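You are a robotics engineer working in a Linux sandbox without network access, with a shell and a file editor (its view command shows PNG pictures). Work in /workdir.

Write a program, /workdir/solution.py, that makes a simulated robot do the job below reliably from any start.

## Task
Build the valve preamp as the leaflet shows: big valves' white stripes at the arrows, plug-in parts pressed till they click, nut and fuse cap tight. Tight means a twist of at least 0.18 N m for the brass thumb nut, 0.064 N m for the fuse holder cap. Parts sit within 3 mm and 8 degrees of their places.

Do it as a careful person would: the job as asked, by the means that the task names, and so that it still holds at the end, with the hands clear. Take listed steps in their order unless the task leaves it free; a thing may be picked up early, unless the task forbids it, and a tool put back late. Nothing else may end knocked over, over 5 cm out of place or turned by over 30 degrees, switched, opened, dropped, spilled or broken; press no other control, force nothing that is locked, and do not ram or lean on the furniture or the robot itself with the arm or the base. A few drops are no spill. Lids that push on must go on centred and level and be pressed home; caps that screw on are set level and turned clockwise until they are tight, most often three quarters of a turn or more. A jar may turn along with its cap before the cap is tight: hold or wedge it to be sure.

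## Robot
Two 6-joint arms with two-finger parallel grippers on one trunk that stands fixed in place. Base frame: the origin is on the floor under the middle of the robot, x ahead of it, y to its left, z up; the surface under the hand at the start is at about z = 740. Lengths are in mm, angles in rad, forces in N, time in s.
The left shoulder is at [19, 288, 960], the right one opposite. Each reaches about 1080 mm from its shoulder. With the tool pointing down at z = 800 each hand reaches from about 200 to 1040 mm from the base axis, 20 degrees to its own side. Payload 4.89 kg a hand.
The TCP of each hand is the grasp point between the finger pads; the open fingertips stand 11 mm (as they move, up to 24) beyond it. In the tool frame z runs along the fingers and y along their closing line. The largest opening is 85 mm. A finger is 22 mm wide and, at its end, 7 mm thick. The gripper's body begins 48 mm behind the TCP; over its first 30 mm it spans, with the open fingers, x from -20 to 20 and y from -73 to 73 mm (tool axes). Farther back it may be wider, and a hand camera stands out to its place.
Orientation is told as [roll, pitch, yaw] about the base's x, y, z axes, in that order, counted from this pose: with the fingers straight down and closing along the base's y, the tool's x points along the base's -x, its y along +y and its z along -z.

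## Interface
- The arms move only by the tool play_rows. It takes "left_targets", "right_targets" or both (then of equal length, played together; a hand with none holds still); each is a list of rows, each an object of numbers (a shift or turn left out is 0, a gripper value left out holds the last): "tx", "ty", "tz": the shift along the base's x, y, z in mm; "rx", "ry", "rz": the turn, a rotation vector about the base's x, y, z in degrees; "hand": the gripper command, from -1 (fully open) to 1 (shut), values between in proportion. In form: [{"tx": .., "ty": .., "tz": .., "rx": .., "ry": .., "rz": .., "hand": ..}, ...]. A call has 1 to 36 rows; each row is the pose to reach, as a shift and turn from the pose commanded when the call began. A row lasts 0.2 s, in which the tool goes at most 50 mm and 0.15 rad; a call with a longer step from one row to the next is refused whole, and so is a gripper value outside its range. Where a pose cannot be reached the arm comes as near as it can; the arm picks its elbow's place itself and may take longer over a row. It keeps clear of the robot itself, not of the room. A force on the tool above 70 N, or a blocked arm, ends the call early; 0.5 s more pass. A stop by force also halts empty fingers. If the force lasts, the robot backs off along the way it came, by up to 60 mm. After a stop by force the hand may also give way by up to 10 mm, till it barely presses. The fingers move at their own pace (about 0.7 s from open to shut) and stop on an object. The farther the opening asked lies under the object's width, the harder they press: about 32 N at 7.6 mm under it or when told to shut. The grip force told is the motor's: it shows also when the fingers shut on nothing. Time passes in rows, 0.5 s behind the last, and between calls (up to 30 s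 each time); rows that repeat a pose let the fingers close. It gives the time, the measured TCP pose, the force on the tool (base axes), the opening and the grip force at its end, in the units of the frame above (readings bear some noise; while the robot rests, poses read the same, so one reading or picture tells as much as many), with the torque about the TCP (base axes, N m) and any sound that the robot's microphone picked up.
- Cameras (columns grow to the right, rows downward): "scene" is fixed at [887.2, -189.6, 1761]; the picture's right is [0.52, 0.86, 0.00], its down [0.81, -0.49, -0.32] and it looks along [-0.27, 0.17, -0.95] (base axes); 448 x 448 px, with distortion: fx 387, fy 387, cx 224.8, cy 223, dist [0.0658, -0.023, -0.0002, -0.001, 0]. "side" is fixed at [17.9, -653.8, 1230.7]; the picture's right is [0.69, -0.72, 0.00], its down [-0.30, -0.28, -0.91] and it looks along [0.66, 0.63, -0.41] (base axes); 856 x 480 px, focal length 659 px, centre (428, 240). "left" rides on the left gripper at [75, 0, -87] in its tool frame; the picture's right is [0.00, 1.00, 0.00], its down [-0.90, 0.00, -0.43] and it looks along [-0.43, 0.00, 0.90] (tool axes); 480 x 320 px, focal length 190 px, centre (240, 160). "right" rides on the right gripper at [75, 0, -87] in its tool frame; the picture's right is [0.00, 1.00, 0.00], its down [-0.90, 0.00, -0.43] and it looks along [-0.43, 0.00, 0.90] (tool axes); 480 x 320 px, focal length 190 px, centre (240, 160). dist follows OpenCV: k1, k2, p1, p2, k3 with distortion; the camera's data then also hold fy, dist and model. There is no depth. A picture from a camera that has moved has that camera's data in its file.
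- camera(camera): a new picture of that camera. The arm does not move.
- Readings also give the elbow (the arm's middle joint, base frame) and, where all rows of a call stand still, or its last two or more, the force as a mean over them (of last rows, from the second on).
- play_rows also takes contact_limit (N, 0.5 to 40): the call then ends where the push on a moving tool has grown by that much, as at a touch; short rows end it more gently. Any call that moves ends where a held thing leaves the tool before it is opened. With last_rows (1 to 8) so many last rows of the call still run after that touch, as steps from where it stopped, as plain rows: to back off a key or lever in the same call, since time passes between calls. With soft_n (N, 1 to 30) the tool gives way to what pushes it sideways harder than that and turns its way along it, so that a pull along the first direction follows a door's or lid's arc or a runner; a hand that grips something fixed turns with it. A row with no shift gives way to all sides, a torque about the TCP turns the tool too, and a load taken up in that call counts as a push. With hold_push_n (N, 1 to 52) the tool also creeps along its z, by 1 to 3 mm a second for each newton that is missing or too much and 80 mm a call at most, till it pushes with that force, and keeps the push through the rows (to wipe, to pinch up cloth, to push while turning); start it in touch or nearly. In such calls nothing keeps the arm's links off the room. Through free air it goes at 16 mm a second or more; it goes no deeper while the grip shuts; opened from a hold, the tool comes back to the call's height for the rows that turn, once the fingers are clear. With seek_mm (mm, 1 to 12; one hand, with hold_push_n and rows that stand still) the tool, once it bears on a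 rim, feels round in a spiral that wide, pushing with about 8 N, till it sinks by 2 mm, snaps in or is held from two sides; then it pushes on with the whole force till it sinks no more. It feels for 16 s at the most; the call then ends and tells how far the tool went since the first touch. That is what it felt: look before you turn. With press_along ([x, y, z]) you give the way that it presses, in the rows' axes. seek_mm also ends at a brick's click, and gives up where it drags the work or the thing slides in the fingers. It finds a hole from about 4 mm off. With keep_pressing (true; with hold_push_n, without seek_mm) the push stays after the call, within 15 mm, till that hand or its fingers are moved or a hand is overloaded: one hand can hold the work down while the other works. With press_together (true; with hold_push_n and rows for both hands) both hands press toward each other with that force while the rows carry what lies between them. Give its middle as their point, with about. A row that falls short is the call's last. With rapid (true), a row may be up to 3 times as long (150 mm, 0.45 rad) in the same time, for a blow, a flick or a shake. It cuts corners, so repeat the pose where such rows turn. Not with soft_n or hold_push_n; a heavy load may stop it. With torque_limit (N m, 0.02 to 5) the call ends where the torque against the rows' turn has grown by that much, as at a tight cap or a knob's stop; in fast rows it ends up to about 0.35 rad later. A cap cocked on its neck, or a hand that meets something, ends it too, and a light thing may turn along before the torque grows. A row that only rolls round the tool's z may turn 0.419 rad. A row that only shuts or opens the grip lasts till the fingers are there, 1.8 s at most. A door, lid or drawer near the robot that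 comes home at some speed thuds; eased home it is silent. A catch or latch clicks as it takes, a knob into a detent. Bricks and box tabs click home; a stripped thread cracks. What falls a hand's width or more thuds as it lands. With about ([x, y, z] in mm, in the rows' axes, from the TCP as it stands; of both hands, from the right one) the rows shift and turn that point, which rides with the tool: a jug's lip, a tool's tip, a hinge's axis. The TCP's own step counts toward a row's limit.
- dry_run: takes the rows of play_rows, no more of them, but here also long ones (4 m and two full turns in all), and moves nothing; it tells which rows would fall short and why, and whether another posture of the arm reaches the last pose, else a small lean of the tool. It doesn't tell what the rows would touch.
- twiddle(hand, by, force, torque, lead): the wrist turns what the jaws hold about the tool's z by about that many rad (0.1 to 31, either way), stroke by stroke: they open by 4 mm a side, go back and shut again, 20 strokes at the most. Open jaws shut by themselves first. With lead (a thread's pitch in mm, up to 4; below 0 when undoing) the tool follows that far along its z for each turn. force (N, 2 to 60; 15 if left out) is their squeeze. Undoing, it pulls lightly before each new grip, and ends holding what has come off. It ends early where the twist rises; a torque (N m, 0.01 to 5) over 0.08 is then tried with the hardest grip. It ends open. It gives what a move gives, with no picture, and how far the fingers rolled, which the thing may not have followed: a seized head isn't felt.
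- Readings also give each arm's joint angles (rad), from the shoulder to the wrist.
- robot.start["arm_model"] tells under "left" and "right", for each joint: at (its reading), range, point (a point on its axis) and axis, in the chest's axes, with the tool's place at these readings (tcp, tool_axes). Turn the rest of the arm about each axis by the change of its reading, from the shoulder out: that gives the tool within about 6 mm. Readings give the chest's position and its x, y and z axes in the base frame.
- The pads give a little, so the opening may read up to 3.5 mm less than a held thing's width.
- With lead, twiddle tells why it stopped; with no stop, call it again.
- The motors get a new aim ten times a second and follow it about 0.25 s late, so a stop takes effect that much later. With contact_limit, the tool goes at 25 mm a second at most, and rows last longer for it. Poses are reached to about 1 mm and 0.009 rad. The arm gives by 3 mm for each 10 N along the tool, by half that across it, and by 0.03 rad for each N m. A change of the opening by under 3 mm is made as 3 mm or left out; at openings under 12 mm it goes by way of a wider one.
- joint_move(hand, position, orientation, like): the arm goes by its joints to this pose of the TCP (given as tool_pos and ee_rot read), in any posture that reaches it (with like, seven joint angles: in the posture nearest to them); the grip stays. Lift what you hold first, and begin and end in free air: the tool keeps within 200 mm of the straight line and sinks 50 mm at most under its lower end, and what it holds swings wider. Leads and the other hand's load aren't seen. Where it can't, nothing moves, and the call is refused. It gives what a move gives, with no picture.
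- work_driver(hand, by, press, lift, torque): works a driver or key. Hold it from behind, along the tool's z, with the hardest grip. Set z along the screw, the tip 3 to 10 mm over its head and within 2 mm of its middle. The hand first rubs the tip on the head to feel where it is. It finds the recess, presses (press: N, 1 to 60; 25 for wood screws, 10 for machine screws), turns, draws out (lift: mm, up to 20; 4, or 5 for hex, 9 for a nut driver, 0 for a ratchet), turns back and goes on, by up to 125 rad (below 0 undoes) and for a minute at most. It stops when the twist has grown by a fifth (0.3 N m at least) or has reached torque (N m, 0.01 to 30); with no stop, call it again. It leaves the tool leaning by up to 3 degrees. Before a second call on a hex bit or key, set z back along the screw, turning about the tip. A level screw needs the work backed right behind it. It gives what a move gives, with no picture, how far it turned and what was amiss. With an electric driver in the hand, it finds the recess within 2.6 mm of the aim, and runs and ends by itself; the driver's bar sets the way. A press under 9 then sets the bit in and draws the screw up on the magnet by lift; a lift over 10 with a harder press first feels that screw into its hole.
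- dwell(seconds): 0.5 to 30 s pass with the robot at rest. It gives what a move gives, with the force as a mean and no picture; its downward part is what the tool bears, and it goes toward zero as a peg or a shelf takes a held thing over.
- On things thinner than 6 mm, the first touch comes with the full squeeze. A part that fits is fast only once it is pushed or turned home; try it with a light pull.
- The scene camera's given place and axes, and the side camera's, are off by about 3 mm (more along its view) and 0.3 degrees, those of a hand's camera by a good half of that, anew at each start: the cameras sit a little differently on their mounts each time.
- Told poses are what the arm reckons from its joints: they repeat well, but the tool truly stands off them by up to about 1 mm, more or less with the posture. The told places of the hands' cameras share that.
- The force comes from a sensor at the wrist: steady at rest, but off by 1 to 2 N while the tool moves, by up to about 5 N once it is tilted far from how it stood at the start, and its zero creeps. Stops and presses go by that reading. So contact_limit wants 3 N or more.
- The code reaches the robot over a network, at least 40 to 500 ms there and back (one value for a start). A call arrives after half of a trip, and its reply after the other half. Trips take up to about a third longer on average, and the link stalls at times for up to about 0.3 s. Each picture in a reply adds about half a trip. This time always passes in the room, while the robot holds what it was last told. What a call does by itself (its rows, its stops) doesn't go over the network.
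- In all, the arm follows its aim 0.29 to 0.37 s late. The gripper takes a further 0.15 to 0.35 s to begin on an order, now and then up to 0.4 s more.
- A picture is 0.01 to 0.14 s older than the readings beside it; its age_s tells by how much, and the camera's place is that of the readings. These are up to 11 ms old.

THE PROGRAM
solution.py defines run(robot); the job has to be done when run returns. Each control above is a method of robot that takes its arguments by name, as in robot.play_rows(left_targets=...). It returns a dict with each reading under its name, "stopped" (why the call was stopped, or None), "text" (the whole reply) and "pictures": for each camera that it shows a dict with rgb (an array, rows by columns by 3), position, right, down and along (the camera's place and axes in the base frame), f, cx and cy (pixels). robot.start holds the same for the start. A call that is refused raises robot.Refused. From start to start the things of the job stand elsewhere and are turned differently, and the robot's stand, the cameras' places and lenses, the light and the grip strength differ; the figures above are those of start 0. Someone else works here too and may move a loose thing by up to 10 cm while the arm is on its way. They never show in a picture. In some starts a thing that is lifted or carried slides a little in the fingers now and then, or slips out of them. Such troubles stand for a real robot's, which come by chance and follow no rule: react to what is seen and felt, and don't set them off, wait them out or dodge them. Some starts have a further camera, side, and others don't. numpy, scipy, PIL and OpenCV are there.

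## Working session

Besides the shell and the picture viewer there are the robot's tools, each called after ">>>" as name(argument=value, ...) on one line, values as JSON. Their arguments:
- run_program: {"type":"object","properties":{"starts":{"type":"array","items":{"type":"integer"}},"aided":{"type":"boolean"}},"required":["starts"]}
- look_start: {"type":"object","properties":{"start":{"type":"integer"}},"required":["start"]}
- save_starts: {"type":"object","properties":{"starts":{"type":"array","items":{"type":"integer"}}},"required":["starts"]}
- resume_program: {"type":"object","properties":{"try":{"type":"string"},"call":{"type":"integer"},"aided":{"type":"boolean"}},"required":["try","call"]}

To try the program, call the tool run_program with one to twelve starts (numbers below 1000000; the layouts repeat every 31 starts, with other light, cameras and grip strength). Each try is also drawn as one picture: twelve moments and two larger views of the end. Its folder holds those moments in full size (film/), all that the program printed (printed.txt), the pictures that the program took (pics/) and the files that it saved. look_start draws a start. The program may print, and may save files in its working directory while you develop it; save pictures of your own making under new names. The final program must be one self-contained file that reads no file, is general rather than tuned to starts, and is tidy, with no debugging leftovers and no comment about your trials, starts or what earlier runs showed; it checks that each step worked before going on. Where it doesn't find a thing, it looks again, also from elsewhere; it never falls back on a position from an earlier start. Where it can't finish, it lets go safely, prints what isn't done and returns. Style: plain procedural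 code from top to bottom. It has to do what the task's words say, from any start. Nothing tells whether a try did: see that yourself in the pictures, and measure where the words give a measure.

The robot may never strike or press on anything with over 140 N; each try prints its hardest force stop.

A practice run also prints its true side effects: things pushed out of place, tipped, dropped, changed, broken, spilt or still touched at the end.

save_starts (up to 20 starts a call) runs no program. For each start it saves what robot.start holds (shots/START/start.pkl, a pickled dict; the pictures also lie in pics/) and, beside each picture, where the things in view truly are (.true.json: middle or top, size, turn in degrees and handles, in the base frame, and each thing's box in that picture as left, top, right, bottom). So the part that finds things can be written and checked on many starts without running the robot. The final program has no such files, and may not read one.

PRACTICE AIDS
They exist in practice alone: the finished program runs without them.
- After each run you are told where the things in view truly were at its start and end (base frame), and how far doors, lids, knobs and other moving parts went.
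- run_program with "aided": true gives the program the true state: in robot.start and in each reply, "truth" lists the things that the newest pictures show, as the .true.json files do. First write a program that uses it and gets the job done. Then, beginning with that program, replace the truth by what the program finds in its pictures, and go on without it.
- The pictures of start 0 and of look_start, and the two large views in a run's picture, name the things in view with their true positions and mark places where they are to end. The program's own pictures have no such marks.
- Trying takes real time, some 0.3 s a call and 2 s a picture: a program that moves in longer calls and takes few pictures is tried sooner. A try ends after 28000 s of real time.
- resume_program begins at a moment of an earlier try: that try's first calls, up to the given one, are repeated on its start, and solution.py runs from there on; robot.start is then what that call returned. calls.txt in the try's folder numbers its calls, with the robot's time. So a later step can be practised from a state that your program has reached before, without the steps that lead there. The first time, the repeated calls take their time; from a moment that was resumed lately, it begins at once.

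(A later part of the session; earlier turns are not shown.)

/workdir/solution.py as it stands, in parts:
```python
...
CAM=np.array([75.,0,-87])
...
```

>>> run_program(starts=[0,3,5,19], aided=true)

```text
start 0: the program ran to its end; ended at 18 s after 28 calls; force stops 0; side effects: none; picture: runs/005_start0/film.png
truly, at the start (base frame, mm): preamp chassis middle [664.0, -10.0, 800.0], turned -89.0 degrees; rubber transformer pad middle [736.0, 211.0, 763.0], turned -89.0 degrees; ring transformer middle [533.0, 215.0, 764.0], turned 138.0 degrees; steel clamp disc middle [734.0, 311.0, 764.0], turned -89.0 degrees; cartridge fuse middle [523.0, 78.0, 765.0], turned -89.0 degrees; brass thumb nut middle [626.0, 276.0, 755.0], turned -175.0 degrees; rectifier valve middle [758.0, -328.0, 768.0], turned 98.0 degrees; output valve middle [665.0, -201.0, 764.0], turned 69.0 degrees; output valve middle [671.0, -374.0, 764.0], turned -178.0 degrees; small input valve middle [596.0, -230.0, 759.0], turned 140.0 degrees; valve shield middle [482.0, -104.0, 780.0], turned -92.0 degrees; small input valve middle [615.0, -265.0, 777.0], turned -12.0 degrees; valve shield middle [494.0, -336.0, 780.0], turned 23.0 degrees; filter capacitor middle [463.0, 254.0, 771.0], turned 168.0 degrees; filter capacitor middle [527.0, 364.0, 771.0], turned 98.0 degrees; fuse holder cap middle [545.0, -31.0, 761.0], turned -64.0 degrees
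truly, at the end (base frame, mm): preamp chassis middle [664.0, -10.0, 800.0], turned -89.0 degrees; rubber transformer pad middle [736.0, 211.0, 763.0], turned -89.0 degrees; ring transformer middle [533.0, 215.0, 764.0], turned 138.0 degrees; steel clamp disc middle [734.0, 311.0, 764.0], turned -89.0 degrees; cartridge fuse middle [523.0, 78.0, 765.0], turned -89.0 degrees; brass thumb nut middle [626.0, 276.0, 755.0], turned -175.0 degrees; rectifier valve middle [758.0, -328.0, 768.0], turned 98.0 degrees; output valve middle [665.0, -201.0, 764.0], turned 69.0 degrees; output valve middle [671.0, -374.0, 764.0], turned -178.0 degrees; small input valve middle [596.0, -230.0, 759.0], turned 140.0 degrees; valve shield middle [482.0, -104.0, 780.0], turned -92.0 degrees; small input valve middle [615.0, -265.0, 777.0], turned -12.0 degrees; valve shield middle [494.0, -336.0, 780.0], turned 23.0 degrees; filter capacitor middle [463.0, 254.0, 771.0], turned 168.0 degrees; filter capacitor middle [527.0, 364.0, 771.0], turned 98.0 degrees; fuse holder cap middle [545.0, -31.0, 761.0], turned -64.0 degrees
xxxxxxxxxxxxxxxxxxxxxxxxxxxxxxxxxxxxxxxxxxxxxxxxxxxxxxxxxxxxxxxxxxxxxxxxxxxxxxxxxxxxxxxxxxxxxxxxxxxxxxxxxxxxxxxxxxxxxxxxxxxxxxxxxxxxxxxxxxxxxxxxxxxxxxxxxxxxxxxxxxxxxxxxxxxxxxxxxxxxxxxxxxxxxxxxxxxxxxxxxxxxxxxxxxxxxxxxxxxxxxxxxxxxxxxxxxxxxxxxxxxxxxxxxxxxxxxxxxxxxxxxxxxxxxxxxxxxxxxxxxxxxxxxxxxxxxxxxxxxxxxxxxxxxxxxxxxxxxxxxxxxxxxxxxxxxxxxxxxxxxxxxxxxxxxxxxxxxxxxxxxxxxxxxxxxxxxxxxxxxxxxxxxxxxxxxxxxxxxxxxxxxxxxxxxxxxxxxxxxxxxxxxxxxxxxxxxxxxxxxxxxxxxxxxxxxxxxxxxxxxxxxxxxxxxxxxxxxxxxxxxxxxxxxxxxxxxxxxxxxxxxxxxxxxxxxxxxxxxxxxxxxxxxxxxxxxxxxxxxxxxxxxxxxxxxxxxxxxxxxxxxxxxxxxxxxxxxxxxxxxxxxxxxxxxxxxxxxxxxxxxxxxxxxxxxxxxxxxxxxxxxxxxxxxxxxxxxxxxxxxxxxxxxxxxxxxxxxxxxxxxxxxxxxxxxxxxxxxxxxxxxxxxxxxxxxxxxxxxxxxxxxxxxxxxxxxxxxxxxxxxxxxxxxxxxxxxxxxxxxxxxxxxxxxxxxxxxxxxxxxxxxxxxxxxxxxxxxxxxxxxxxxxxxxxxxxxxxxxxxxxxxxxxxxxxxxxxxxxxxxxxxxxxxxxxxxxxxxxxxxxxxxxxxxxxxxxxxxxxxxxxxxxxxxxxxxxxxxxxxxxxxxxxxxxxxxxxxxxxxxxxxxxxxxxxxxxxxxxxxxxxxxxxxxxxxxxxxxxxxxxxxxxxxxxxxxxxxxxxxxxxxxxxxxxxxxxxxxxxxxxxxxxxxxxxxxxxxxxxxxxxxxxxxxxxxxxxxxxxxxxxxxxxxxxxxxxxxxxxxxxxxxxxxxxxxxxxxxxxxxxxxxxxxxxxxxxxxxxxxxxxxxxxxxxxxxxxxxxxxxxxxxxxxxxxxxxxxxxxxxxxxxxxxxxxxxxxxxxxxxxxxxxxxxxxxxxxxxxxxxxxxxxxxxxxxxxxxxxxxxxxxxxxxxxxxxxxxxxxxxxxxxxxxxxxxxxxxxxxxxxxxxxxxxxxxxxxxxxxxxxxxxxxxxxxxxxxxxxxxxxxxxxxxxxx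xxxxxxxxxxxxxxxxxxxxxxxxxxxxxxxxxxxxxxxxxxxxxxxxxxxxxxxxxxxxxxxxxxxxxxxxxxxxxxxxxxxxxxxxxxxxxxxxxxxxxxxxxxxxxxxxxxxxxxxxxxxxxxxxxxxxxxxxxxxxxxxxxxxxxxxxxxxxxxxxxxxxxxxxxxxxxxxxxxxxxxxxxxxxxxxxxxxxxxxxxxxxxxxxxxxxxxxxxxxxxxxxxxxxxxxxxxxxxxxxxxxxxxxxxxxxxxxxxxxxxxxxxxxxxxxxxxxxxxxxxxxxxxxxxxxxxxxxxxxxxxxxxxxxxxxxxxxxxxxxxxxxxxxxxxxxxxxxxxxxxxxxxxxxxxxxxxxxxxxxxxxxxxxxxxxxxxxxxxxxxxxxxxxxxxxxxxxxxxxxxxxxxxxxxxxxxxxxxxxxxxxxxxxxxxxxxxxxxxxxxxxxxxxxxxxxxxxxxxxxxxxxxxxxxxxxxxxxxxxxxxxxxxxxxxxxxxxxxxxxxxxxxxxxxxxxxxxxxxxxxxxxxxxxxxxxxxxxxxxxxxxxxxxxxxxxxxxxxxxxxxxxxxxxxxxxxxxxxxxxxxxxxxxxxxxxxxxxxxxxxxxxxxxxxxxxxxxxxxxxxxxxxxxxxxxxxxxxxxxxxxxxxxxxxxxxxxxxxxxxxxxxxxxxxxxxxxxxxxxxxxxxxxxxxxxxxxxxxxxxxxxxxxxxxxxxxxxxxxxxxxxxxxxxxxxxxxxxxxxxxxxxxxxxxxxxxxxxxxxxxxxxxxxxxxxxxxxxxxxxxxxxxxxxxxxxxxxxxxxxxxxxxxxxxxxxxxxxxxxxxxxxxxxxxxxxxxxxxxxxxxxxxxxxxxxxxxxxxxxxxxxxxxxxxxxxxxxxxxxxxxxxxxxxxxxxxxxxxxxxxxxxxxxxxxxxxxxxxxxxxxxxxxxxxxxxxxxxxxxxxxxxxxxxxxxxxxxxxxxxxxxxxxxxxxxxxxxxxxxxxxxxxxxxxxxxxxxxxxxxxxxxxxxxxxxxxxxxxxxxxxxxxxxxxxxxxxxxxxxxxxxxxxxxxxxxxxxxxxxxxxxxxxxxxxxxxxxxxxxxxxxxxxxxxxxxxxxxxxxxxxxxxxxxxxxxxxxxxxxxxxxxxxxxxxxxxxxxxxxxxxxxxxxxxxxxxxxxxxxxxxxxxxxxxxxxxxxxxxxxxxxxxxxxxxxxxxxxxxxxxxxxxxxxxxxxxxxxxxxxxxxxxxx

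start 3: the program ran to its end; ended at 34 s after 28 calls; force stops 0; side effects: none; picture: runs/005_start3/film.png
truly, at the start (base frame, mm): preamp chassis middle [515.0, 40.0, 800.0], turned -90.0 degrees; rubber transformer pad middle [590.0, 260.0, 763.0], turned -90.0 degrees; ring transformer middle [310.0, 290.0, 763.0], turned -44.0 degrees; steel clamp disc middle [590.0, 360.0, 764.0], turned -90.0 degrees; brass thumb nut middle [481.0, 283.0, 755.0], turned -75.0 degrees; rectifier valve middle [505.0, -329.0, 768.0], turned 86.0 degrees; output valve middle [630.0, -186.0, 764.0], turned -153.0 degrees; output valve middle [653.0, -351.0, 785.0], turned 174.0 degrees; small input valve middle [518.0, -189.0, 777.0], turned 79.0 degrees; valve shield middle [683.0, -279.0, 755.0], turned 97.0 degrees; small input valve middle [456.0, -291.0, 777.0], turned -33.0 degrees; valve shield middle [411.0, -362.0, 780.0], turned -13.0 degrees; filter capacitor middle [366.0, 388.0, 771.0], turned -67.0 degrees; filter capacitor middle [369.0, 162.0, 771.0], turned -6.0 degrees; fuse holder cap middle [299.0, 61.0, 751.0], turned -95.0 degrees; large gain knob middle [639.0, 107.0, 758.0], turned -145.0 degrees
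truly, at the end (base frame, mm): preamp chassis middle [515.0, 40.0, 800.0], turned -90.0 degrees; rubber transformer pad middle [590.0, 260.0, 763.0], turned -90.0 degrees; ring transformer middle [310.0, 290.0, 763.0], turned -44.0 degrees; steel clamp disc middle [590.0, 360.0, 764.0], turned -90.0 degrees; brass thumb nut middle [481.0, 283.0, 755.0], turned -75.0 degrees; rectifier valve middle [505.0, -329.0, 768.0], turned 86.0 degrees; output valve middle [630.0, -186.0, 764.0], turned -153.0 degrees; output valve middle [653.0, -351.0, 785.0], turned 174.0 degrees; small input valve middle [518.0, -189.0, 777.0], turned 79.0 degrees; valve shield middle [683.0, -279.0, 755.0], turned 97.0 degrees; small input valve middle [456.0, -291.0, 777.0], turned -33.0 degrees; valve shield middle [411.0, -362.0, 780.0], turned -13.0 degrees; filter capacitor middle [366.0, 388.0, 771.0], turned -67.0 degrees; filter capacitor middle [369.0, 162.0, 771.0], turned -6.0 degrees; fuse holder cap middle [299.0, 61.0, 751.0], turned -95.0 degrees; large gain knob middle [639.0, 107.0, 758.0], turned -145.0 degrees
xxxxxxxxxxxxxxxxxxxxxxxxxxxxxxxxxxxxxxxxxxxxxxxxxxxxxxxxxxxxxxxxxxxxxxxxxxxxxxxxxxxxxxxxxxxxxxxxxxxxxxxxxxxxxxxxxxxxxxxxxxxxxxxxxxxxxxxxxxxxxxxxxxxxxxxxxxxxxxxxxxxxxxxxxxxxxxxxxxxxxxxxxxxxxxxxxxxxxxxxxxxxxxxxxxxxxxxxxxxxxxxxxxxxxxxxxxxxxxxxxxxxxxxxxxxxxxxxxxxxxxxxxxxxxxxxxxxxxxxxxxxxxxxxxxxxxxxxxxxxxxxxxxxxxxxxxxxxxxxxxxxxxxxxxxxxxxxxxxxxxxxxxxxxxxxxxxxxxxxxxxxxxxxxxxxxxxxxxxxxxxxxxxxxxxxxxxxxxxxxxxxxxxxxxxxxxxxxxxxxxxxxxxxxxxxxxxxxxxxxxxxxxxxxxxxxxxxxxxxxxxxxxxxxxxxxxxxxxxxxxxxxxxxxxxxxxxxxxxxxxxxxxxxxxxxxxxxxxxxxxxxxxxxxxxxxxxxxxxxxxxxxxxxxxxxxxxxxxxxxxxxxxxxxxxxxxxxxxxxxxxxxxxxxxxxxxxxxxxxxxxxxxxxxxxxxxxxxxxxxxxxxxxxxxxxxxxxxxxxxxxxxxxxxxxxxxxxxxxxxxxxxxxxxxxxxxxxxxxxxxxxxxxxxxxxxxxxxxxxxxxxxxxxxxxxxxxxxxxxxxxxxxxxxxxxxxxxxxxxxxxxxxxxxxxxxxxxxxxxxxxxxxxxxxxxxxxxxxxxxxxxxxxxxxxxxxxxxxxxxxxxxxxxxxxxxxxxxxxxxxxxxxxxxxxxxxxxxxxxxxxxxxxxxxxxxxxxxxxxxxxxxxxxxxxxxxxxxxxxxxxxxxxxxxxxxxxxxxxxxxxxxxxxxxxxxxxxxxxxxxxxxxxxxxxxxxxxxxxxxxxxxxxxxxxxxxxxxxxxxxxxxxxxxxxxxxxxxxxxxxxxxxxxxxxxxxxxxxxxxxxxxxxxxxxxxxxxxxxxxxxxxxxxxxxxxxxxxxxxxxxxxxxxxxxxxxxxxxxxxxxxxxxxxxxxxxxxxxxxxxxxxxxxxxxxxxxxxxxxxxxxxxxxxxxxxxxxxxxxxxxxxxxxxxxxxxxxxxxxxxxxxxxxxxxxxxxxxxxxxxxxxxxxxxxxxxxxxxxxxxxxxxxxxxxxxxxxxxxxxxxxxxxxxxxxxxxxxxxxxxxxxxxxxxxxxxxxxxxxxxxxxxxxxxxxxxxxxxxxxxxxxxxxxxxxx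xxxxxxxxxxxxxxxxxxxxxxxxxxxxxxxxxxxxxxxxxxxxxxxxxxxxxxxxxxxxxxxxxxxxxxxxxxxxxxxxxxxxxxxxxxxxxxxxxxxxxxxxxxxxxxxxxxxxxxxxxxxxxxxxxxxxxxxxxxxxxxxxxxxxxxxxxxxxxxxxxxxxxxxxxxxxxxxxxxxxxxxxxxxxxxxxxxxxxxxxxxxxxxxxxxxxxxxxxxxxxxxxxxxxxxxxxxxxxxxxxxxxxxxxxxxxxxxxxxxxxxxxxxxxxxxxxxxxxxxxxxxxxxxxxxxxxxxxxxxxxxxxxxxxxxxxxxxxxxxxxxxxxxxxxxxxxxxxxxxxxxxxxxxxxxxxxxxxxxxxxxxxxxxxxxxxxxxxxxxxxxxxxxxxxxxxxxxxxxxxxxxxxxxxxxxxxxxxxxxxxxxxxxxxxxxxxxxxxxxxxxxxxxxxxxxxxxxxxxxxxxxxxxxxxxxxxxxxxxxxxxxxxxxxxxxxxxxxxxxxxxxxxxxxxxxxxxxxxxxxxxxxxxxxxxxxxxxxxxxxxxxxxxxxxxxxxxxxxxxxxxxxxxxxxxxxxxxxxxxxxxxxxxxxxxxxxxxxxxxxxxxxxxxxxxxxxxxxxxxxxxxxxxxxxxxxxxxxxxxxxxxxxxxxxxxxxxxxxxxxxxxxxxxxxxxxxxxxxxxxxxxxxxxxxxxxxxxxxxxxxxxxxxxxxxxxxxxxxxxxxxxxxxxxxxxxxxxxxxxxxxxxxxxxxxxxxxxxxxxxxxxxxxxxxxxxxxxxxxxxxxxxxxxxxxxxxxxxxxxxxxxxxxxxxxxxxxxxxxxxxxxxxxxxxxxxxxxxxxxxxxxxxxxxxxxxxxxxxxxxxxxxxxxxxxxxxxxxxxxxxxxxxxxxxxxxxxxxxxxxxxxxxxxxxxxxxxxxxxxxxxxxxxxxxxxxxxxxxxxxxxxxxxxxxxxxxxxxxxxxxxxxxxxxxxxxxxxxxxxxxxxxxxxxxxxxxxxxxxxxxxxxxxxxxxxxxxxxxxxxxxxxxxxxxxxxxxxxxxxxxxxxxxxxxxxxxxxxxxxxxxxxxxxxxxxxxxxxxxxxxxxxxxxxxxxxxxxxxxxxxxxxxxxxxxxxxxxxxxxxxxxxxxxxxxxxxxxxxxxxxxxxxxxxxxxxxxxxxxxxxxxxxxxxxxxxxxxxxxxxxxxxxxxxxxxxxxxxxxxxxxxxxxxxxxxxxxxxxxxxxxxxxxx

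start 5: the program ran to its end; ended at 26 s after 28 calls; force stops 0; side effects: none; picture: runs/005_start5/film.png
truly, at the start (base frame, mm): preamp chassis middle [469.0, -59.0, 800.0], turned -91.0 degrees; rubber transformer pad middle [546.0, 160.0, 763.0], turned -91.0 degrees; ring transformer middle [363.0, 186.0, 764.0], turned 109.0 degrees; steel clamp disc middle [547.0, 260.0, 764.0], turned -91.0 degrees; cartridge fuse middle [330.0, 32.0, 765.0], turned -91.0 degrees; brass thumb nut middle [485.0, 239.0, 755.0], turned -46.0 degrees; rectifier valve middle [542.0, -387.0, 768.0], turned -94.0 degrees; output valve middle [537.0, -274.0, 795.0], turned -121.0 degrees; output valve middle [468.0, -420.0, 764.0], turned 165.0 degrees; small input valve middle [414.0, -245.0, 777.0], turned 161.0 degrees; valve shield middle [635.0, -429.0, 755.0], turned -87.0 degrees; small input valve middle [352.0, -375.0, 777.0], turned 110.0 degrees; valve shield middle [629.0, -282.0, 754.0], turned 89.0 degrees; filter capacitor middle [283.0, 131.0, 771.0], turned 149.0 degrees; filter capacitor middle [536.0, 351.0, 771.0], turned 61.0 degrees; fuse holder cap middle [274.0, -41.0, 761.0], turned 26.0 degrees
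truly, at the end (base frame, mm): preamp chassis middle [469.0, -59.0, 800.0], turned -91.0 degrees; rubber transformer pad middle [546.0, 160.0, 763.0], turned -91.0 degrees; ring transformer middle [363.0, 186.0, 764.0], turned 109.0 degrees; steel clamp disc middle [547.0, 260.0, 764.0], turned -91.0 degrees; cartridge fuse middle [330.0, 32.0, 765.0], turned -91.0 degrees; brass thumb nut middle [485.0, 239.0, 755.0], turned -46.0 degrees; rectifier valve middle [542.0, -387.0, 768.0], turned -94.0 degrees; output valve middle [537.0, -274.0, 795.0], turned -121.0 degrees; output valve middle [468.0, -420.0, 764.0], turned 165.0 degrees; small input valve middle [414.0, -245.0, 777.0], turned 161.0 degrees; valve shield middle [635.0, -429.0, 755.0], turned -87.0 degrees; small input valve middle [352.0, -375.0, 777.0], turned 110.0 degrees; valve shield middle [629.0, -282.0, 754.0], turned 89.0 degrees; filter capacitor middle [283.0, 131.0, 771.0], turned 149.0 degrees; filter capacitor middle [536.0, 351.0, 771.0], turned 61.0 degrees; fuse holder cap middle [274.0, -41.0, 761.0], turned 26.0 degrees
xxxxxxxxxxxxxxxxxxxxxxxxxxxxxxxxxxxxxxxxxxxxxxxxxxxxxxxxxxxxxxxxxxxxxxxxxxxxxxxxxxxxxxxxxxxxxxxxxxxxxxxxxxxxxxxxxxxxxxxxxxxxxxxxxxxxxxxxxxxxxxxxxxxxxxxxxxxxxxxxxxxxxxxxxxxxxxxxxxxxxxxxxxxxxxxxxxxxxxxxxxxxxxxxxxxxxxxxxxxxxxxxxxxxxxxxxxxxxxxxxxxxxxxxxxxxxxxxxxxxxxxxxxxxxxxxxxxxxxxxxxxxxxxxxxxxxxxxxxxxxxxxxxxxxxxxxxxxxxxxxxxxxxxxxxxxxxxxxxxxxxxxxxxxxxxxxxxxxxxxxxxxxxxxxxxxxxxxxxxxxxxxxxxxxxxxxxxxxxxxxxxxxxxxxxxxxxxxxxxxxxxxxxxxxxxxxxxxxxxxxxxxxxxxxxxxxxxxxxxxxxxxxxxxxxxxxxxxxxxxxxxxxxxxxxxxxxxxxxxxxxxxxxxxxxxxxxxxxxxxxxxxxxxxxxxxxxxxxxxxxxxxxxxxxxxxxxxxxxxxxxxxxxxxxxxxxxxxxxxxxxxxxxxxxxxxxxxxxxxxxxxxxxxxxxxxxxxxxxxxxxxxxxxxxxxxxxxxxxxxxxxxxxxxxxxxxxxxxxxxxxxxxxxxxxxxxxxxxxxxxxxxxxxxxxxxxxxxxxxxxxxxxxxxxxxxxxxxxxxxxxxxxxxxxxxxxxxxxxxxxxxxxxxxxxxxxxxxxxxxxxxxxxxxxxxxxxxxxxxxxxxxxxxxxxxxxxxxxxxxxxxxxxxxxxxxxxxxxxxxxxxxxxxxxxxxxxxxxxxxxxxxxxxxxxxxxxxxxxxxxxxxxxxxxxxxxxxxxxxxxxxxxxxxxxxxxxxxxxxxxxxxxxxxxxxxxxxxxxxxxxxxxxxxxxxxxxxxxxxxxxxxxxxxxxxxxxxxxxxxxxxxxxxxxxxxxxxxxxxxxxxxxxxxxxxxxxxxxxxxxxxxxxxxxxxxxxxxxxxxxxxxxxxxxxxxxxxxxxxxxxxxxxxxxxxxxxxxxxxxxxxxxxxxxxxxxxxxxxxxxxxxxxxxxxxxxxxxxxxxxxxxxxxxxxxxxxxxxxxxxxxxxxxxxxxxxxxxxxxxxxxxxxxxxxxxxxxxxxxxxxxxxxxxxxxxxxxxxxxxxxxxxxxxxxxxxxxxxxxxxxxxxxxxxxxxxxxxxxxxxxxxxxxxxxxxxxxxxxxxxxxxxxxxxxxxxxxxxxxxxxxxxxxxxxxx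xxxxxxxxxxxxxxxxxxxxxxxxxxxxxxxxxxxxxxxxxxxxxxxxxxxxxxxxxxxxxxxxxxxxxxxxxxxxxxxxxxxxxxxxxxxxxxxxxxxxxxxxxxxxxxxxxxxxxxxxxxxxxxxxxxxxxxxxxxxxxxxxxxxxxxxxxxxxxxxxxxxxxxxxxxxxxxxxxxxxxxxxxxxxxxxxxxxxxxxxxxxxxxxxxxxxxxxxxxxxxxxxxxxxxxxxxxxxxxxxxxxxxxxxxxxxxxxxxxxxxxxxxxxxxxxxxxxxxxxxxxxxxxxxxxxxxxxxxxxxxxxxxxxxxxxxxxxxxxxxxxxxxxxxxxxxxxxxxxxxxxxxxxxxxxxxxxxxxxxxxxxxxxxxxxxxxxxxxxxxxxxxxxxxxxxxxxxxxxxxxxxxxxxxxxxxxxxxxxxxxxxxxxxxxxxxxxxxxxxxxxxxxxxxxxxxxxxxxxxxxxxxxxxxxxxxxxxxxxxxxxxxxxxxxxxxxxxxxxxxxxxxxxxxxxxxxxxxxxxxxxxxxxxxxxxxxxxxxxxxxxxxxxxxxxxxxxxxxxxxxxxxxxxxxxxxxxxxxxxxxxxxxxxxxxxxxxxxxxxxxxxxxxxxxxxxxxxxxxxxxxxxxxxxxxxxxxxxxxxxxxxxxxxxxxxxxxxxxxxxxxxxxxxxxxxxxxxxxxxxxxxxxxxxxxxxxxxxxxxxxxxxxxxxxxxxxxxxxxxxxxxxxxxxxxxxxxxxxxxxxxxxxxxxxxxxxxxxxxxxxxxxxxxxxxxxxxxxxxxxxxxxxxxxxxxxxxxxxxxxxxxxxxxxxxxxxxxxxxxxxxxxxxxxxxxxxxxxxxxxxxxxxxxxxxxxxxxxxxxxxxxxxxxxxxxxxxxxxxxxxxxxxxxxxxxxxxxxxxxxxxxxxxxxxxxxxxxxxxxxxxxxxxxxxxxxxxxxxxxxxxxxxxxxxxxxxxxxxxxxxxxxxxxxxxxxxxxxxxxxxxxxxxxxxxxxxxxxxxxxxxxxxxxxxxxxxxxxxxxxxxxxxxxxxxxxxxxxxxxxxxxxxxxxxxxxxxxxxxxxxxxxxxxxxxxxxxxxxxxxxxxxxxxxxxxxxxxxxxxxxxxxxxxxxxxxxxxxxxxxxxxxxxxxxxxxxxxxxxxxxxxxxxxxxxxxxxxxxxxxxxxxxxxxxxxxxxxxxxxxxxxxxxxxxxxxxxxxxxxxxxxxxxxxxxxxxxxxxxxxxxxxxxx

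start 19: the program ran to its end; ended at 26 s after 28 calls; force stops 0; side effects: none; picture: runs/005_start19/film.png
truly, at the start (base frame, mm): preamp chassis middle [616.0, 6.0, 800.0], turned 91.0 degrees; rubber transformer pad middle [640.0, 210.0, 763.0], turned -90.0 degrees; ring transformer middle [411.0, 373.0, 764.0], turned 117.0 degrees; steel clamp disc middle [640.0, 310.0, 764.0], turned -90.0 degrees; cartridge fuse middle [425.0, 80.0, 765.0], turned -90.0 degrees; brass thumb nut middle [502.0, 323.0, 755.0], turned -27.0 degrees; rectifier valve middle [635.0, -300.0, 802.0], turned -50.0 degrees; output valve middle [547.0, -167.0, 764.0], turned 103.0 degrees; output valve middle [574.0, -382.0, 764.0], turned -166.0 degrees; small input valve middle [465.0, -219.0, 777.0], turned 104.0 degrees; valve shield middle [396.0, -217.0, 780.0], turned -25.0 degrees; small input valve middle [485.0, -356.0, 759.0], turned -26.0 degrees; valve shield middle [430.0, -255.0, 764.0], turned -21.0 degrees; filter capacitor middle [451.0, 170.0, 771.0], turned 79.0 degrees; filter capacitor middle [371.0, 52.0, 771.0], turned 18.0 degrees; fuse holder cap middle [400.0, -28.0, 761.0], turned 135.0 degrees
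truly, at the end (base frame, mm): preamp chassis middle [616.0, 6.0, 800.0], turned 91.0 degrees; rubber transformer pad middle [640.0, 210.0, 763.0], turned -90.0 degrees; ring transformer middle [411.0, 373.0, 764.0], turned 117.0 degrees; steel clamp disc middle [640.0, 310.0, 764.0], turned -90.0 degrees; cartridge fuse middle [425.0, 80.0, 765.0], turned -90.0 degrees; brass thumb nut middle [502.0, 323.0, 755.0], turned -27.0 degrees; rectifier valve middle [635.0, -300.0, 802.0], turned -50.0 degrees; output valve middle [547.0, -167.0, 764.0], turned 103.0 degrees; output valve middle [574.0, -382.0, 764.0], turned -166.0 degrees; small input valve middle [465.0, -219.0, 777.0], turned 104.0 degrees; valve shield middle [396.0, -217.0, 780.0], turned -25.0 degrees; small input valve middle [485.0, -356.0, 759.0], turned -26.0 degrees; valve shield middle [430.0, -255.0, 764.0], turned -21.0 degrees; filter capacitor middle [451.0, 170.0, 771.0], turned 79.0 degrees; filter capacitor middle [371.0, 52.0, 771.0], turned 18.0 degrees; fuse holder cap middle [400.0, -28.0, 761.0], turned 135.0 degrees
xxxxxxxxxxxxxxxxxxxxxxxxxxxxxxxxxxxxxxxxxxxxxxxxxxxxxxxxxxxxxxxxxxxxxxxxxxxxxxxxxxxxxxxxxxxxxxxxxxxxxxxxxxxxxxxxxxxxxxxxxxxxxxxxxxxxxxxxxxxxxxxxxxxxxxxxxxxxxxxxxxxxxxxxxxxxxxxxxxxxxxxxxxxxxxxxxxxxxxxxxxxxxxxxxxxxxxxxxxxxxxxxxxxxxxxxxxxxxxxxxxxxxxxxxxxxxxxxxxxxxxxxxxxxxxxxxxxxxxxxxxxxxxxxxxxxxxxxxxxxxxxxxxxxxxxxxxxxxxxxxxxxxxxxxxxxxxxxxxxxxxxxxxxxxxxxxxxxxxxxxxxxxxxxxxxxxxxxxxxxxxxxxxxxxxxxxxxxxxxxxxxxxxxxxxxxxxxxxxxxxxxxxxxxxxxxxxxxxxxxxxxxxxxxxxxxxxxxxxxxxxxxxxxxxxxxxxxxxxxxxxxxxxxxxxxxxxxxxxxxxxxxxxxxxxxxxxxxxxxxxxxxxxxxxxxxxxxxxxxxxxxxxxxxxxxxxxxxxxxxxxxxxxxxxxxxxxxxxxxxxxxxxxxxxxxxxxxxxxxxxxxxxxxxxxxxxxxxxxxxxxxxxxxxxxxxxxxxxxxxxxxxxxxxxxxxxxxxxxxxxxxxxxxxxxxxxxxxxxxxxxxxxxxxxxxxxxxxxxxxxxxxxxxxxxxxxxxxxxxxxxxxxxxxxxxxxxxxxxxxxxxxxxxxxxxxxxxxxxxxxxxxxxxxxxxxxxxxxxxxxxxxxxxxxxxxxxxxxxxxxxxxxxxxxxxxxxxxxxxxxxxxxxxxxxxxxxxxxxxxxxxxxxxxxxxxxxxxxxxxxxxxxxxxxxxxxxxxxxxxxxxxxxxxxxxxxxxxxxxxxxxxxxxxxxxxxxxxxxxxxxxxxxxxxxxxxxxxxxxxxxxxxxxxxxxxxxxxxxxxxxxxxxxxxxxxxxxxxxxxxxxxxxxxxxxxxxxxxxxxxxxxxxxxxxxxxxxxxxxxxxxxxxxxxxxxxxxxxxxxxxxxxxxxxxxxxxxxxxxxxxxxxxxxxxxxxxxxxxxxxxxxxxxxxxxxxxxxxxxxxxxxxxxxxxxxxxxxxxxxxxxxxxxxxxxxxxxxxxxxxxxxxxxxxxxxxxxxxxxxxxxxxxxxxxxxxxxxxxxxxxxxxxxxxxxxxxxxxxxxxxxxxxxxxxxxxxxxxxxxxxxxxxxxxxxxxxxxxxxxxxxxxxxxxxxxxxxxxxxxxxxxxxxxxxxxxxx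xxxxxxxxxxxxxxxxxxxxxxxxxxxxxxxxxxxxxxxxxxxxxxxxxxxxxxxxxxxxxxxxxxxxxxxxxxxxxxxxxxxxxxxxxxxxxxxxxxxxxxxxxxxxxxxxxxxxxxxxxxxxxxxxxxxxxxxxxxxxxxxxxxxxxxxxxxxxxxxxxxxxxxxxxxxxxxxxxxxxxxxxxxxxxxxxxxxxxxxxxxxxxxxxxxxxxxxxxxxxxxxxxxxxxxxxxxxxxxxxxxxxxxxxxxxxxxxxxxxxxxxxxxxxxxxxxxxxxxxxxxxxxxxxxxxxxxxxxxxxxxxxxxxxxxxxxxxxxxxxxxxxxxxxxxxxxxxxxxxxxxxxxxxxxxxxxxxxxxxxxxxxxxxxxxxxxxxxxxxxxxxxxxxxxxxxxxxxxxxxxxxxxxxxxxxxxxxxxxxxxxxxxxxxxxxxxxxxxxxxxxxxxxxxxxxxxxxxxxxxxxxxxxxxxxxxxxxxxxxxxxxxxxxxxxxxxxxxxxxxxxxxxxxxxxxxxxxxxxxxxxxxxxxxxxxxxxxxxxxxxxxxxxxxxxxxxxxxxxxxxxxxxxxxxxxxxxxxxxxxxxxxxxxxxxxxxxxxxxxxxxxxxxxxxxxxxxxxxxxxxxxxxxxxxxxxxxxxxxxxxxxxxxxxxxxxxxxxxxxxxxxxxxxxxxxxxxxxxxxxxxxxxxxxxxxxxxxxxxxxxxxxxxxxxxxxxxxxxxxxxxxxxxxxxxxxxxxxxxxxxxxxxxxxxxxxxxxxxxxxxxxxxxxxxxxxxxxxxxxxxxxxxxxxxxxxxxxxxxxxxxxxxxxxxxxxxxxxxxxxxxxxxxxxxxxxxxxxxxxxxxxxxxxxxxxxxxxxxxxxxxxxxxxxxxxxxxxxxxxxxxxxxxxxxxxxxxxxxxxxxxxxxxxxxxxxxxxxxxxxxxxxxxxxxxxxxxxxxxxxxxxxxxxxxxxxxxxxxxxxxxxxxxxxxxxxxxxxxxxxxxxxxxxxxxxxxxxxxxxxxxxxxxxxxxxxxxxxxxxxxxxxxxxxxxxxxxxxxxxxxxxxxxxxxxxxxxxxxxxxxxxxxxxxxxxxxxxxxxxxxxxxxxxxxxxxxxxxxxxxxxxxxxxxxxxxxxxxxxxxxxxxxxxxxxxxxxxxxxxxxxxxxxxxxxxxxxxxxxxxxxxxxxxxxxxxxxxxxxxxxxxxxxxxxxxxxxxxxxxxxxxxxxxxxxxxxxxxxxxxxxxx
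```

```bash
cd /workdir; ls runs; for d in runs/005*; do grep -c . $d/printed.txt; grep "cam scene" $d/printed.txt; ls -l --time-style=full-iso $d/start.pkl $d/scene.pkl; done
```

```text
003_start0
004_start0
005_start0
005_start19
005_start3
005_start5
47
28 cam scene t None real 34.3 stop None ['scene']
-rw-r--r-- 1 agent agent  604917 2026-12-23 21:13:35.124568673 +0000 runs/005_start0/scene.pkl
-rw-r--r-- 1 agent agent 2763584 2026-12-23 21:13:00.840982227 +0000 runs/005_start0/start.pkl
47
28 cam scene t None real 42.4 stop None ['scene']
-rw-r--r-- 1 agent agent  604917 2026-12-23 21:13:44.637783844 +0000 runs/005_start19/scene.pkl
-rw-r--r-- 1 agent agent 2763591 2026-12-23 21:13:02.195220578 +0000 runs/005_start19/start.pkl
47
28 cam scene t None real 48.2 stop None ['scene']
-rw-r--r-- 1 agent agent  604918 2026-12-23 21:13:49.005607820 +0000 runs/005_start3/scene.pkl
-rw-r--r-- 1 agent agent 2763601 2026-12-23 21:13:00.856982226 +0000 runs/005_start3/start.pkl
47
28 cam scene t None real 41.2 stop None ['scene']
-rw-r--r-- 1 agent agent  604917 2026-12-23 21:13:43.227582367 +0000 runs/005_start5/scene.pkl
-rw-r--r-- 1 agent agent 2763601 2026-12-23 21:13:02.001957169 +0000 runs/005_start5/start.pkl
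```

```bash
cd /workdir
python3 - <<'E'
import cv2,numpy as np
def L(s,n): return cv2.imread(f'runs/005_start{s}/s{n:02d}.png')[::-1,::-1][60:]
rows=[np.hstack([L(s,n) for n in ns]) for s,ns in [(3,(10,14,15)),(5,(10,11,15)),(19,(6,9,11)),(0,(3,11,15))]]
cv2.imwrite('tmp/a.png',np.vstack(rows))
E
```

```text
(no output)
```

View /workdir/tmp/a.png

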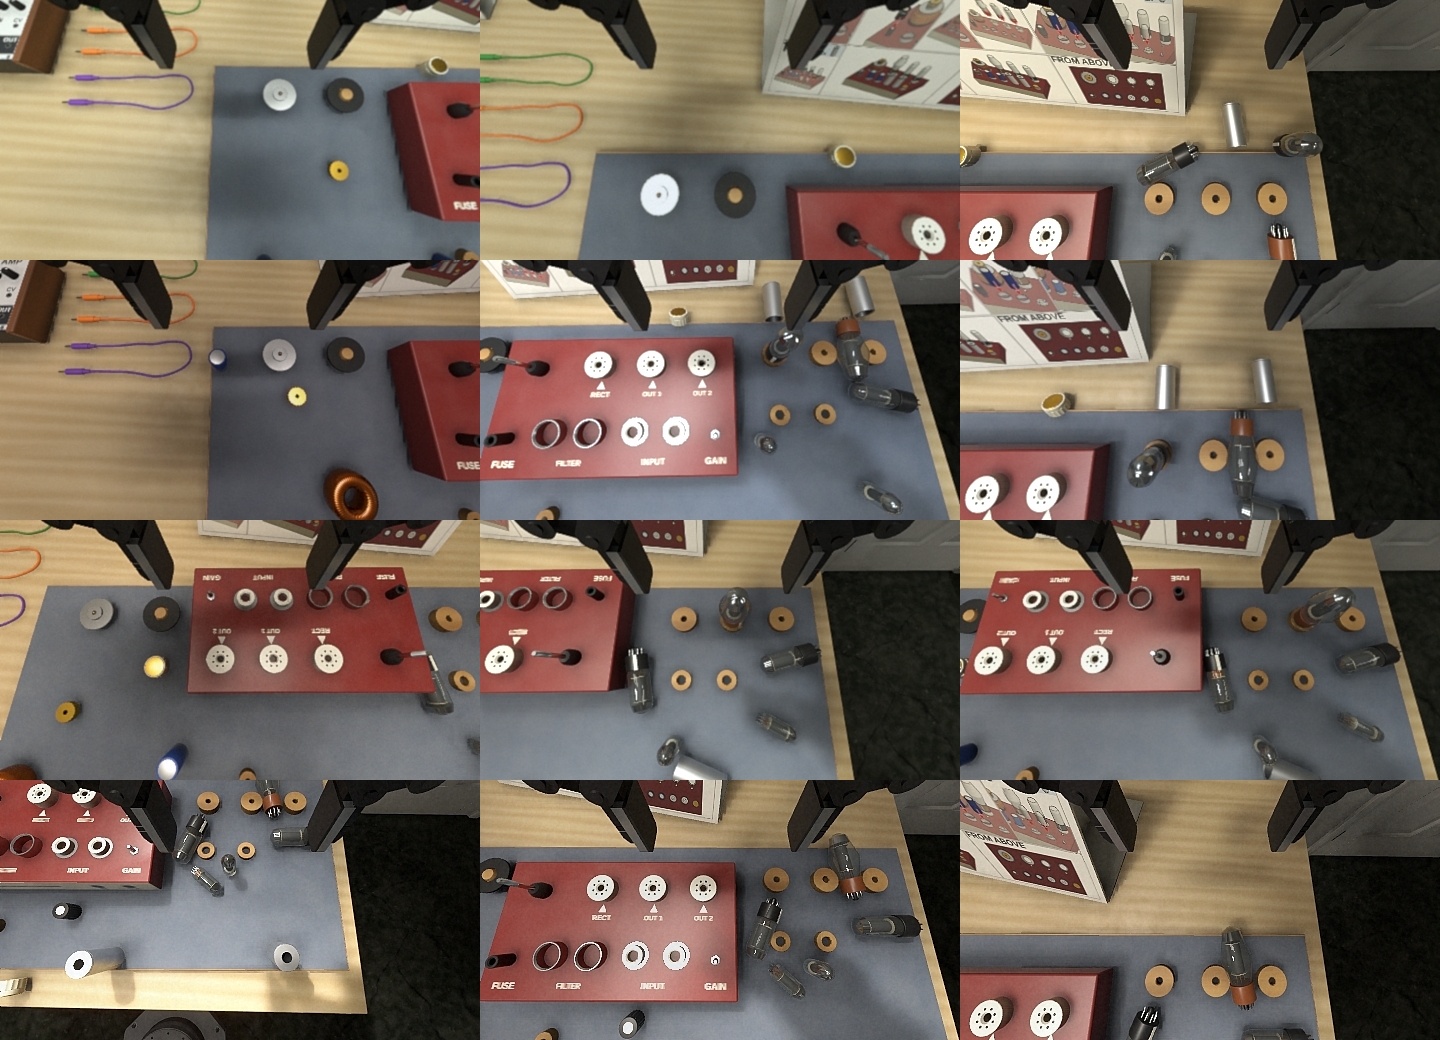

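```bash
cd /workdir; cat > dev/g.py <<'E'
import numpy as np, cv2, pickle
from scipy.spatial.transform import Rotation as Rot
def load(f):
    d=pickle.load(open(f,'rb')); return list(d['pictures'].values())[0]
def proj(p,X):
    d=np.asarray(X,float)-p['position']; z=d@p['along']
    return np.stack([p['cx']+p['f']*(d@p['right'])/z,p['cy']+p['f']*(d@p['down'])/z],-1)
def ray(p,u,v):
    r=p['along']+p['right']*(u-p['cx'])/p['f']+p['down']*(v-p['cy'])/p['f']; return r/np.linalg.norm(r)
def tri(obs):
    A=np.zeros((3,3)); b=np.zeros(3)
    for p,u,v in obs:
        r=ray(p,u,v); M=np.eye(3)-np.outer(r,r); A+=M; b+=M@p['position']
    X=np.linalg.solve(A,b); return X,max(np.linalg.norm(proj(p,X)-[u,v]) for p,u,v in obs)
def rot(ax,deg): return Rot.from_rotvec(np.array(ax,float)/np.linalg.norm(ax)*np.radians(deg)).as_matrix()
def warp(p,o,ex,ey,w,h,s):
    i,j=np.meshgrid((np.arange(int(w*s))+.5)/s-w/2,(np.arange(int(h*s))+.5)/s-h/2)
    uv=proj(p,o+i[...,None]*ex+j[...,None]*ey).astype(np.float32)
    return cv2.remap(p['rgb'],uv[...,0],uv[...,1],cv2.INTER_CUBIC)
E
python3 - <<'E'
import sys; sys.path.insert(0,'dev')
from g import *
c1=load('runs/004_start0/c1.pkl'); c2=load('runs/004_start0/c2.pkl')
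def o(p,X,Y): return (p,479-(X-1)/3,319-((Y%960)-1)/3)
Z=rot([0,0,1],-89)
for n,a,b in [('rect',(877,460),(441,1416)),('out1',(1082,460),(648,1414)),('out2',(1279,459),(847,1411)),('c1',(729,743),(188,1702)),('c2',(912,742),(377,1698)),('in1',(1095,737),(573,1690)),('in2',(1284,735),(762,1686)),('arrow',(877,531),(447,1487)),('cornerBL',(499,385),(123,1346)),('cornerBR',(1311,381),(940,1337)),('bolt',(598,390),(42,1355))]:
    X,e=tri([o(c1,*a),o(c2,*b)]); print(n,np.round(Z.T@(X-[664,-10,0]),1),round(e,2))
E
```

```text
rect [-19.2  44.5 808. ] 0.07
out1 [ 45.8  43.9 807.7] 0.04
out2 [108.7  43.7 807.6] 0.01
c1 [-67.6 -36.  808.1] 0.33
c2 [-20.7 -36.2 806.9] 0.06
in1 [ 28.4 -35.4 803.9] 0.21
in2 [ 77.8 -35.5 804.6] 0.28
arrow [-18.8  25.1 796.3] 0.02
cornerBL [-149.    84.1  793.6] 0.27
cornerBR [150.6  82.4 793.1] 0.68
bolt [-99.2  42.6 849.1] 1.37
```

```bash
cd /workdir; cat > dev/xlib.py <<'E'
import numpy as np, cv2, time, pickle
from scipy.spatial.transform import Rotation as Rot
R0=np.diag([-1.,1,-1]); CAM=np.array([75.,0,-87]); UP=np.array([0,0,1.])
S={}
def log(*a):
    with open('log.txt','a') as f: print(*a,file=f)
def tool_R(rpy): return Rot.from_euler('xyz',rpy).as_matrix()@R0
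def rot(ax,deg): return Rot.from_rotvec(np.array(ax,float)/np.linalg.norm(ax)*np.radians(deg)).as_matrix()
def down(yaw): return rot(UP,yaw)@R0
def pose(h):
    r=S['r']; return np.array(r[h+'_tool_pos'],float),tool_R(r[h+'_ee_rot'])
def note(r,tag='',hs=()):
    if 't' in r: S['r']=r
    S['n']=S.get('n',0)+1
    known=('t','chest position','chest axes')
    extra=[l for l in r['text'].split('\n') if not l.startswith(('left_','right_','t:','chest','left joints','right joints','taken'))]
    log(S['n'],tag,'t',r.get('t'),'stop',r['stopped'],extra)
    for h in hs: log('    ',h[0],r[h+'_tool_pos'],r[h+'_ee_rot'],'F',r[h+'_wrist_force'],'T',r[h+'_torque'],'w',r[h+'_gripper_width'],r[h+'_gripper_force'])
    return r
def init(robot):
    S['robot']=robot; S['t0']=time.time(); S['r']=robot.start
    S['model']=robot.start.get('arm_model') or pickle.load(open('/workdir/shots/0/start.pkl','rb'))['arm_model']
    S['cmd']={h:pose(h) for h in('left','right')}
def fk(h,q):
    m=S['model'][h]; R=np.eye(3); t=np.array([0,0,960.]); cols=[]
    for i in (0,1,3,4,5,6):
        a=np.array(m['axis'][i]); p=np.array(m['point'][i]); cols.append((R@a,R@p+t))
        Q=Rot.from_rotvec(a/np.linalg.norm(a)*(q[len(cols)-1]-m['at'][i])).as_matrix(); t=t+R@(p-Q@p); R=R@Q
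    p=R@m['tcp']+t
    return p,R@np.array(m['tool_axes']).T,np.array([np.r_[np.cross(a,p-o)/300,a] for a,o in cols]).T
def joints(h): return np.delete(S['r'][h+'_joint angles'],2)
def ik(h,p,R,q):
    q=q.copy()
    for _ in range(60):
        p1,R1,J=fk(h,q); e=np.r_[(p-p1)/300,Rot.from_matrix(R@R1.T).as_rotvec()]
        if np.linalg.norm(e)<1e-5: break
        d=J.T@np.linalg.solve(J@J.T+1e-3*np.eye(6),e); q+=d/max(1,np.abs(d).max()/.4)
    q[5]=(q[5]+np.pi)%(2*np.pi)-np.pi
    return q
def home(h,p,R):
    s=1 if h=='right' else -1
    q=np.array([s*np.arctan2(p[1]+420*s,p[0]-60)-.25,.3,1.5,1.8,1.57,0.])
    R1=fk(h,q)[1]; M=R1.T@R; a=np.arctan2(M[1,0]-M[0,1],M[0,0]+M[1,1]); q[5]=a*s
    return ik(h,np.array(p,float),R,q)
def sync(h): S['cmd'][h]=pose(h)
def send(paths,hand=None,tag='',**kw):
    A={}
    for h,P in paths.items():
        p0,Ra=S['cmd'][h]; rows=[]
        for p,R in P:
            t=p-p0; w=np.degrees(Rot.from_matrix(R@Ra.T).as_rotvec())
            row=dict(tx=t[0],ty=t[1],tz=t[2],rx=w[0],ry=w[1],rz=w[2])
            g=hand.get(h) if isinstance(hand,dict) else hand
            if g is not None: row['hand']=np.clip(1-g/42.5,-1,1)
            rows.append({k:float(v) for k,v in row.items()})
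        A[h+'_targets']=rows
    r=note(S['robot'].play_rows(**A,**kw),tag+' '+str(kw or ''),paths)
    for h,P in paths.items():
        S['cmd'][h]=P[-1]
        if r['stopped'] or 'hold_push_n' in kw or 'soft_n' in kw: sync(h)
    return r
def go2(T,hand=None,step=45,hold=0,tag='go',**kw):
    n=1; D={}
    for h,(p,R) in T.items():
        p0,Ra=S['cmd'][h]; p=p0 if p is None else np.array(p,float); R=Ra if R is None else R
        if Rot.from_matrix(R@Ra.T).magnitude()<.2:
            rv=Rot.from_matrix(R@Ra.T).as_rotvec(); f=lambda a,rv=rv,Ra=Ra:Rot.from_rotvec(rv*a).as_matrix()@Ra
        else:
            q0=ik(h,p0,Ra,joints(h)); q1=home(h,p,R); log('   q',np.round(q1,2)); f=lambda a,h=h,q0=q0,q1=q1,R=R:R if a>=1 else fk(h,q0+(q1-q0)*a)[1]
        Rs=[f(a) for a in np.linspace(0,1,11)]; ang=10*max(Rot.from_matrix(b@a.T).magnitude() for a,b in zip(Rs,Rs[1:]))
        n=int(max(n,np.ceil(np.linalg.norm(p-p0)/step),np.ceil(ang/.14))); D[h]=(p0,p,f)
    P={h:[(p0+(p-p0)*min(1,i/n),f(min(1,i/n))) for i in range(1,n+1+hold)] for h,(p0,p,f) in D.items()}
    for k in range(0,n+hold,36):
        r=send({h:v[k:k+36] for h,v in P.items()},hand,tag,**kw)
        if r['stopped']: break
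    return r
def go(h,p=None,R=None,**kw): return go2({h:(p,R)},**kw)
def by(h,d,**kw): return go(h,S['cmd'][h][0]+np.array(d,float),None,**kw)
def grip(h,w): return go(h,hand=w,tag='grip%g'%w)
def dwell(h,s=.5): return note(S['robot'].dwell(seconds=s),'dwell',[h])
def snap(c,name):
    r=note(S['robot'].camera(camera=c),'cam '+name); r['read']={k:v for k,v in S['r'].items() if k!='pictures'}
    pickle.dump(r,open(name+'.pkl','wb')); return r
def things(name): return [t for t in S['robot'].start['truth'] if t['name']==name]
def tip(w): return 11+np.sqrt(57.5**2-(w/2-5.7)**2)-44
def frame(z,x):
    z=np.array(z,float)/np.linalg.norm(z); x=np.array(x,float); x-=z*(x@z); x/=np.linalg.norm(x); return np.c_[x,np.cross(z,x),z]
E
cat > dev/x3.py <<'E'
def run(robot):
    init(robot)
    c=np.array([664,-10,900.])
    go2({'left':([500,350,1050],R0),'right':(c+[0,0,20],R0)})
    for i in range(3): dwell('right')
    by('right',[.5,0,0]); by('right',[.5,0,0]); by('right',[0,0,0]); by('right',[0,3,0]); dwell('right')
    k=0
    for yaw,d in [(-90,[0,0,0]),(0,[0,0,0]),(90,[0,0,0]),(180,[0,0,0]),(0,[30,-80,0]),(0,[30,80,0])]:
        go('right',c+d,down(yaw),hold=1); snap('right','k%d'%k); k+=1
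    for y in (-80,0,100):
        R=rot([0,1,0],-40)@R0
        go('right',[600,y,890],R,hold=1); snap('right','k%d'%k); k+=1
    go('right',[550,-250,1000],R0)
    H=np.array([560,30,950.])
    for name,w,depth in [('rubber transformer pad',56,6),('ring transformer',58,20),('steel clamp disc',50,8),('brass thumb nut',26,10),('cartridge fuse',6,12),('fuse holder cap',23,12),('filter capacitor',25,18)]:
        t=things(name)[0]; p=np.array(t['centre']); p[2]=t['foot_top_z'][1]-depth+tip(w)
        go('left',p+[0,0,130],R0,hand=min(85,w+20)); by('left',[0,0,-90],hold=1); snap('left',name[:4]+'_a')
        by('left',[0,0,-40],hold=1); grip('left',max(0,w-8)); by('left',[0,0,130]); snap('left',name[:4]+'_b')
        RL=frame([0,-1,-1],[-1,0,0])
        RR=frame([0,1,-.7],[0,-.7,-1])
        go2({'left':(H,RL),'right':(H+RL[:,2]*30-RR[:,2]*(45 if w>40 else 25),RR)},hold=1); snap('right',name[:4]+'_c')
        RR=frame([0,1,0],[0,0,-1])
        go('right',H+RL[:,2]*30-RR[:,2]*45,RR,hold=1); snap('right',name[:4]+'_d')
        go2({'left':(p+[0,0,130],R0),'right':([560,-150,950],frame([0,1,-.7],[0,-.7,-1]))})
        by('left',[0,0,-125]); by('left',[0,0,-5],contact_limit=5); grip('left',min(85,w+15)); by('left',[0,0,130])
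E
cat dev/xlib.py dev/x3.py > solution.py
```

```text
(no output)
```

>>> run_program(starts=[0], aided=true)

```text
start 0: the program ran to its end; ended at 182 s after 140 calls; force stops 0; side effects: none; picture: runs/006_start0/film.png
truly, at the start (base frame, mm): preamp chassis middle [664.0, -10.0, 800.0], turned -89.0 degrees; rubber transformer pad middle [736.0, 211.0, 763.0], turned -89.0 degrees; ring transformer middle [533.0, 215.0, 764.0], turned 138.0 degrees; steel clamp disc middle [734.0, 311.0, 764.0], turned -89.0 degrees; cartridge fuse middle [523.0, 78.0, 765.0], turned -89.0 degrees; brass thumb nut middle [626.0, 276.0, 755.0], turned -175.0 degrees; rectifier valve middle [758.0, -328.0, 768.0], turned 98.0 degrees; output valve middle [665.0, -201.0, 764.0], turned 69.0 degrees; output valve middle [671.0, -374.0, 764.0], turned -178.0 degrees; small input valve middle [596.0, -230.0, 759.0], turned 140.0 degrees; valve shield middle [482.0, -104.0, 780.0], turned -92.0 degrees; small input valve middle [615.0, -265.0, 777.0], turned -12.0 degrees; valve shield middle [494.0, -336.0, 780.0], turned 23.0 degrees; filter capacitor middle [463.0, 254.0, 771.0], turned 168.0 degrees; filter capacitor middle [527.0, 364.0, 771.0], turned 98.0 degrees; fuse holder cap middle [545.0, -31.0, 761.0], turned -64.0 degrees
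truly, at the end (base frame, mm): preamp chassis middle [664.0, -10.0, 800.0], turned -89.0 degrees; rubber transformer pad middle [736.0, 211.0, 763.0], turned -89.0 degrees; ring transformer middle [533.0, 214.0, 764.0], turned 137.0 degrees; steel clamp disc middle [734.0, 311.0, 764.0], turned -89.0 degrees; cartridge fuse middle [523.0, 78.0, 765.0], turned -89.0 degrees; brass thumb nut middle [625.0, 276.0, 755.0], turned -175.0 degrees; rectifier valve middle [758.0, -328.0, 768.0], turned 98.0 degrees; output valve middle [665.0, -201.0, 764.0], turned 69.0 degrees; output valve middle [671.0, -374.0, 764.0], turned -178.0 degrees; small input valve middle [596.0, -230.0, 759.0], turned 140.0 degrees; valve shield middle [483.0, -104.0, 780.0], turned -92.0 degrees; small input valve middle [615.0, -265.0, 777.0], turned -12.0 degrees; valve shield middle [495.0, -337.0, 780.0], turned 20.0 degrees; filter capacitor middle [463.0, 253.0, 771.0], turned 167.0 degrees; filter capacitor middle [527.0, 364.0, 771.0], turned 98.0 degrees; fuse holder cap middle [545.0, -32.0, 761.0], turned -65.0 degrees
```

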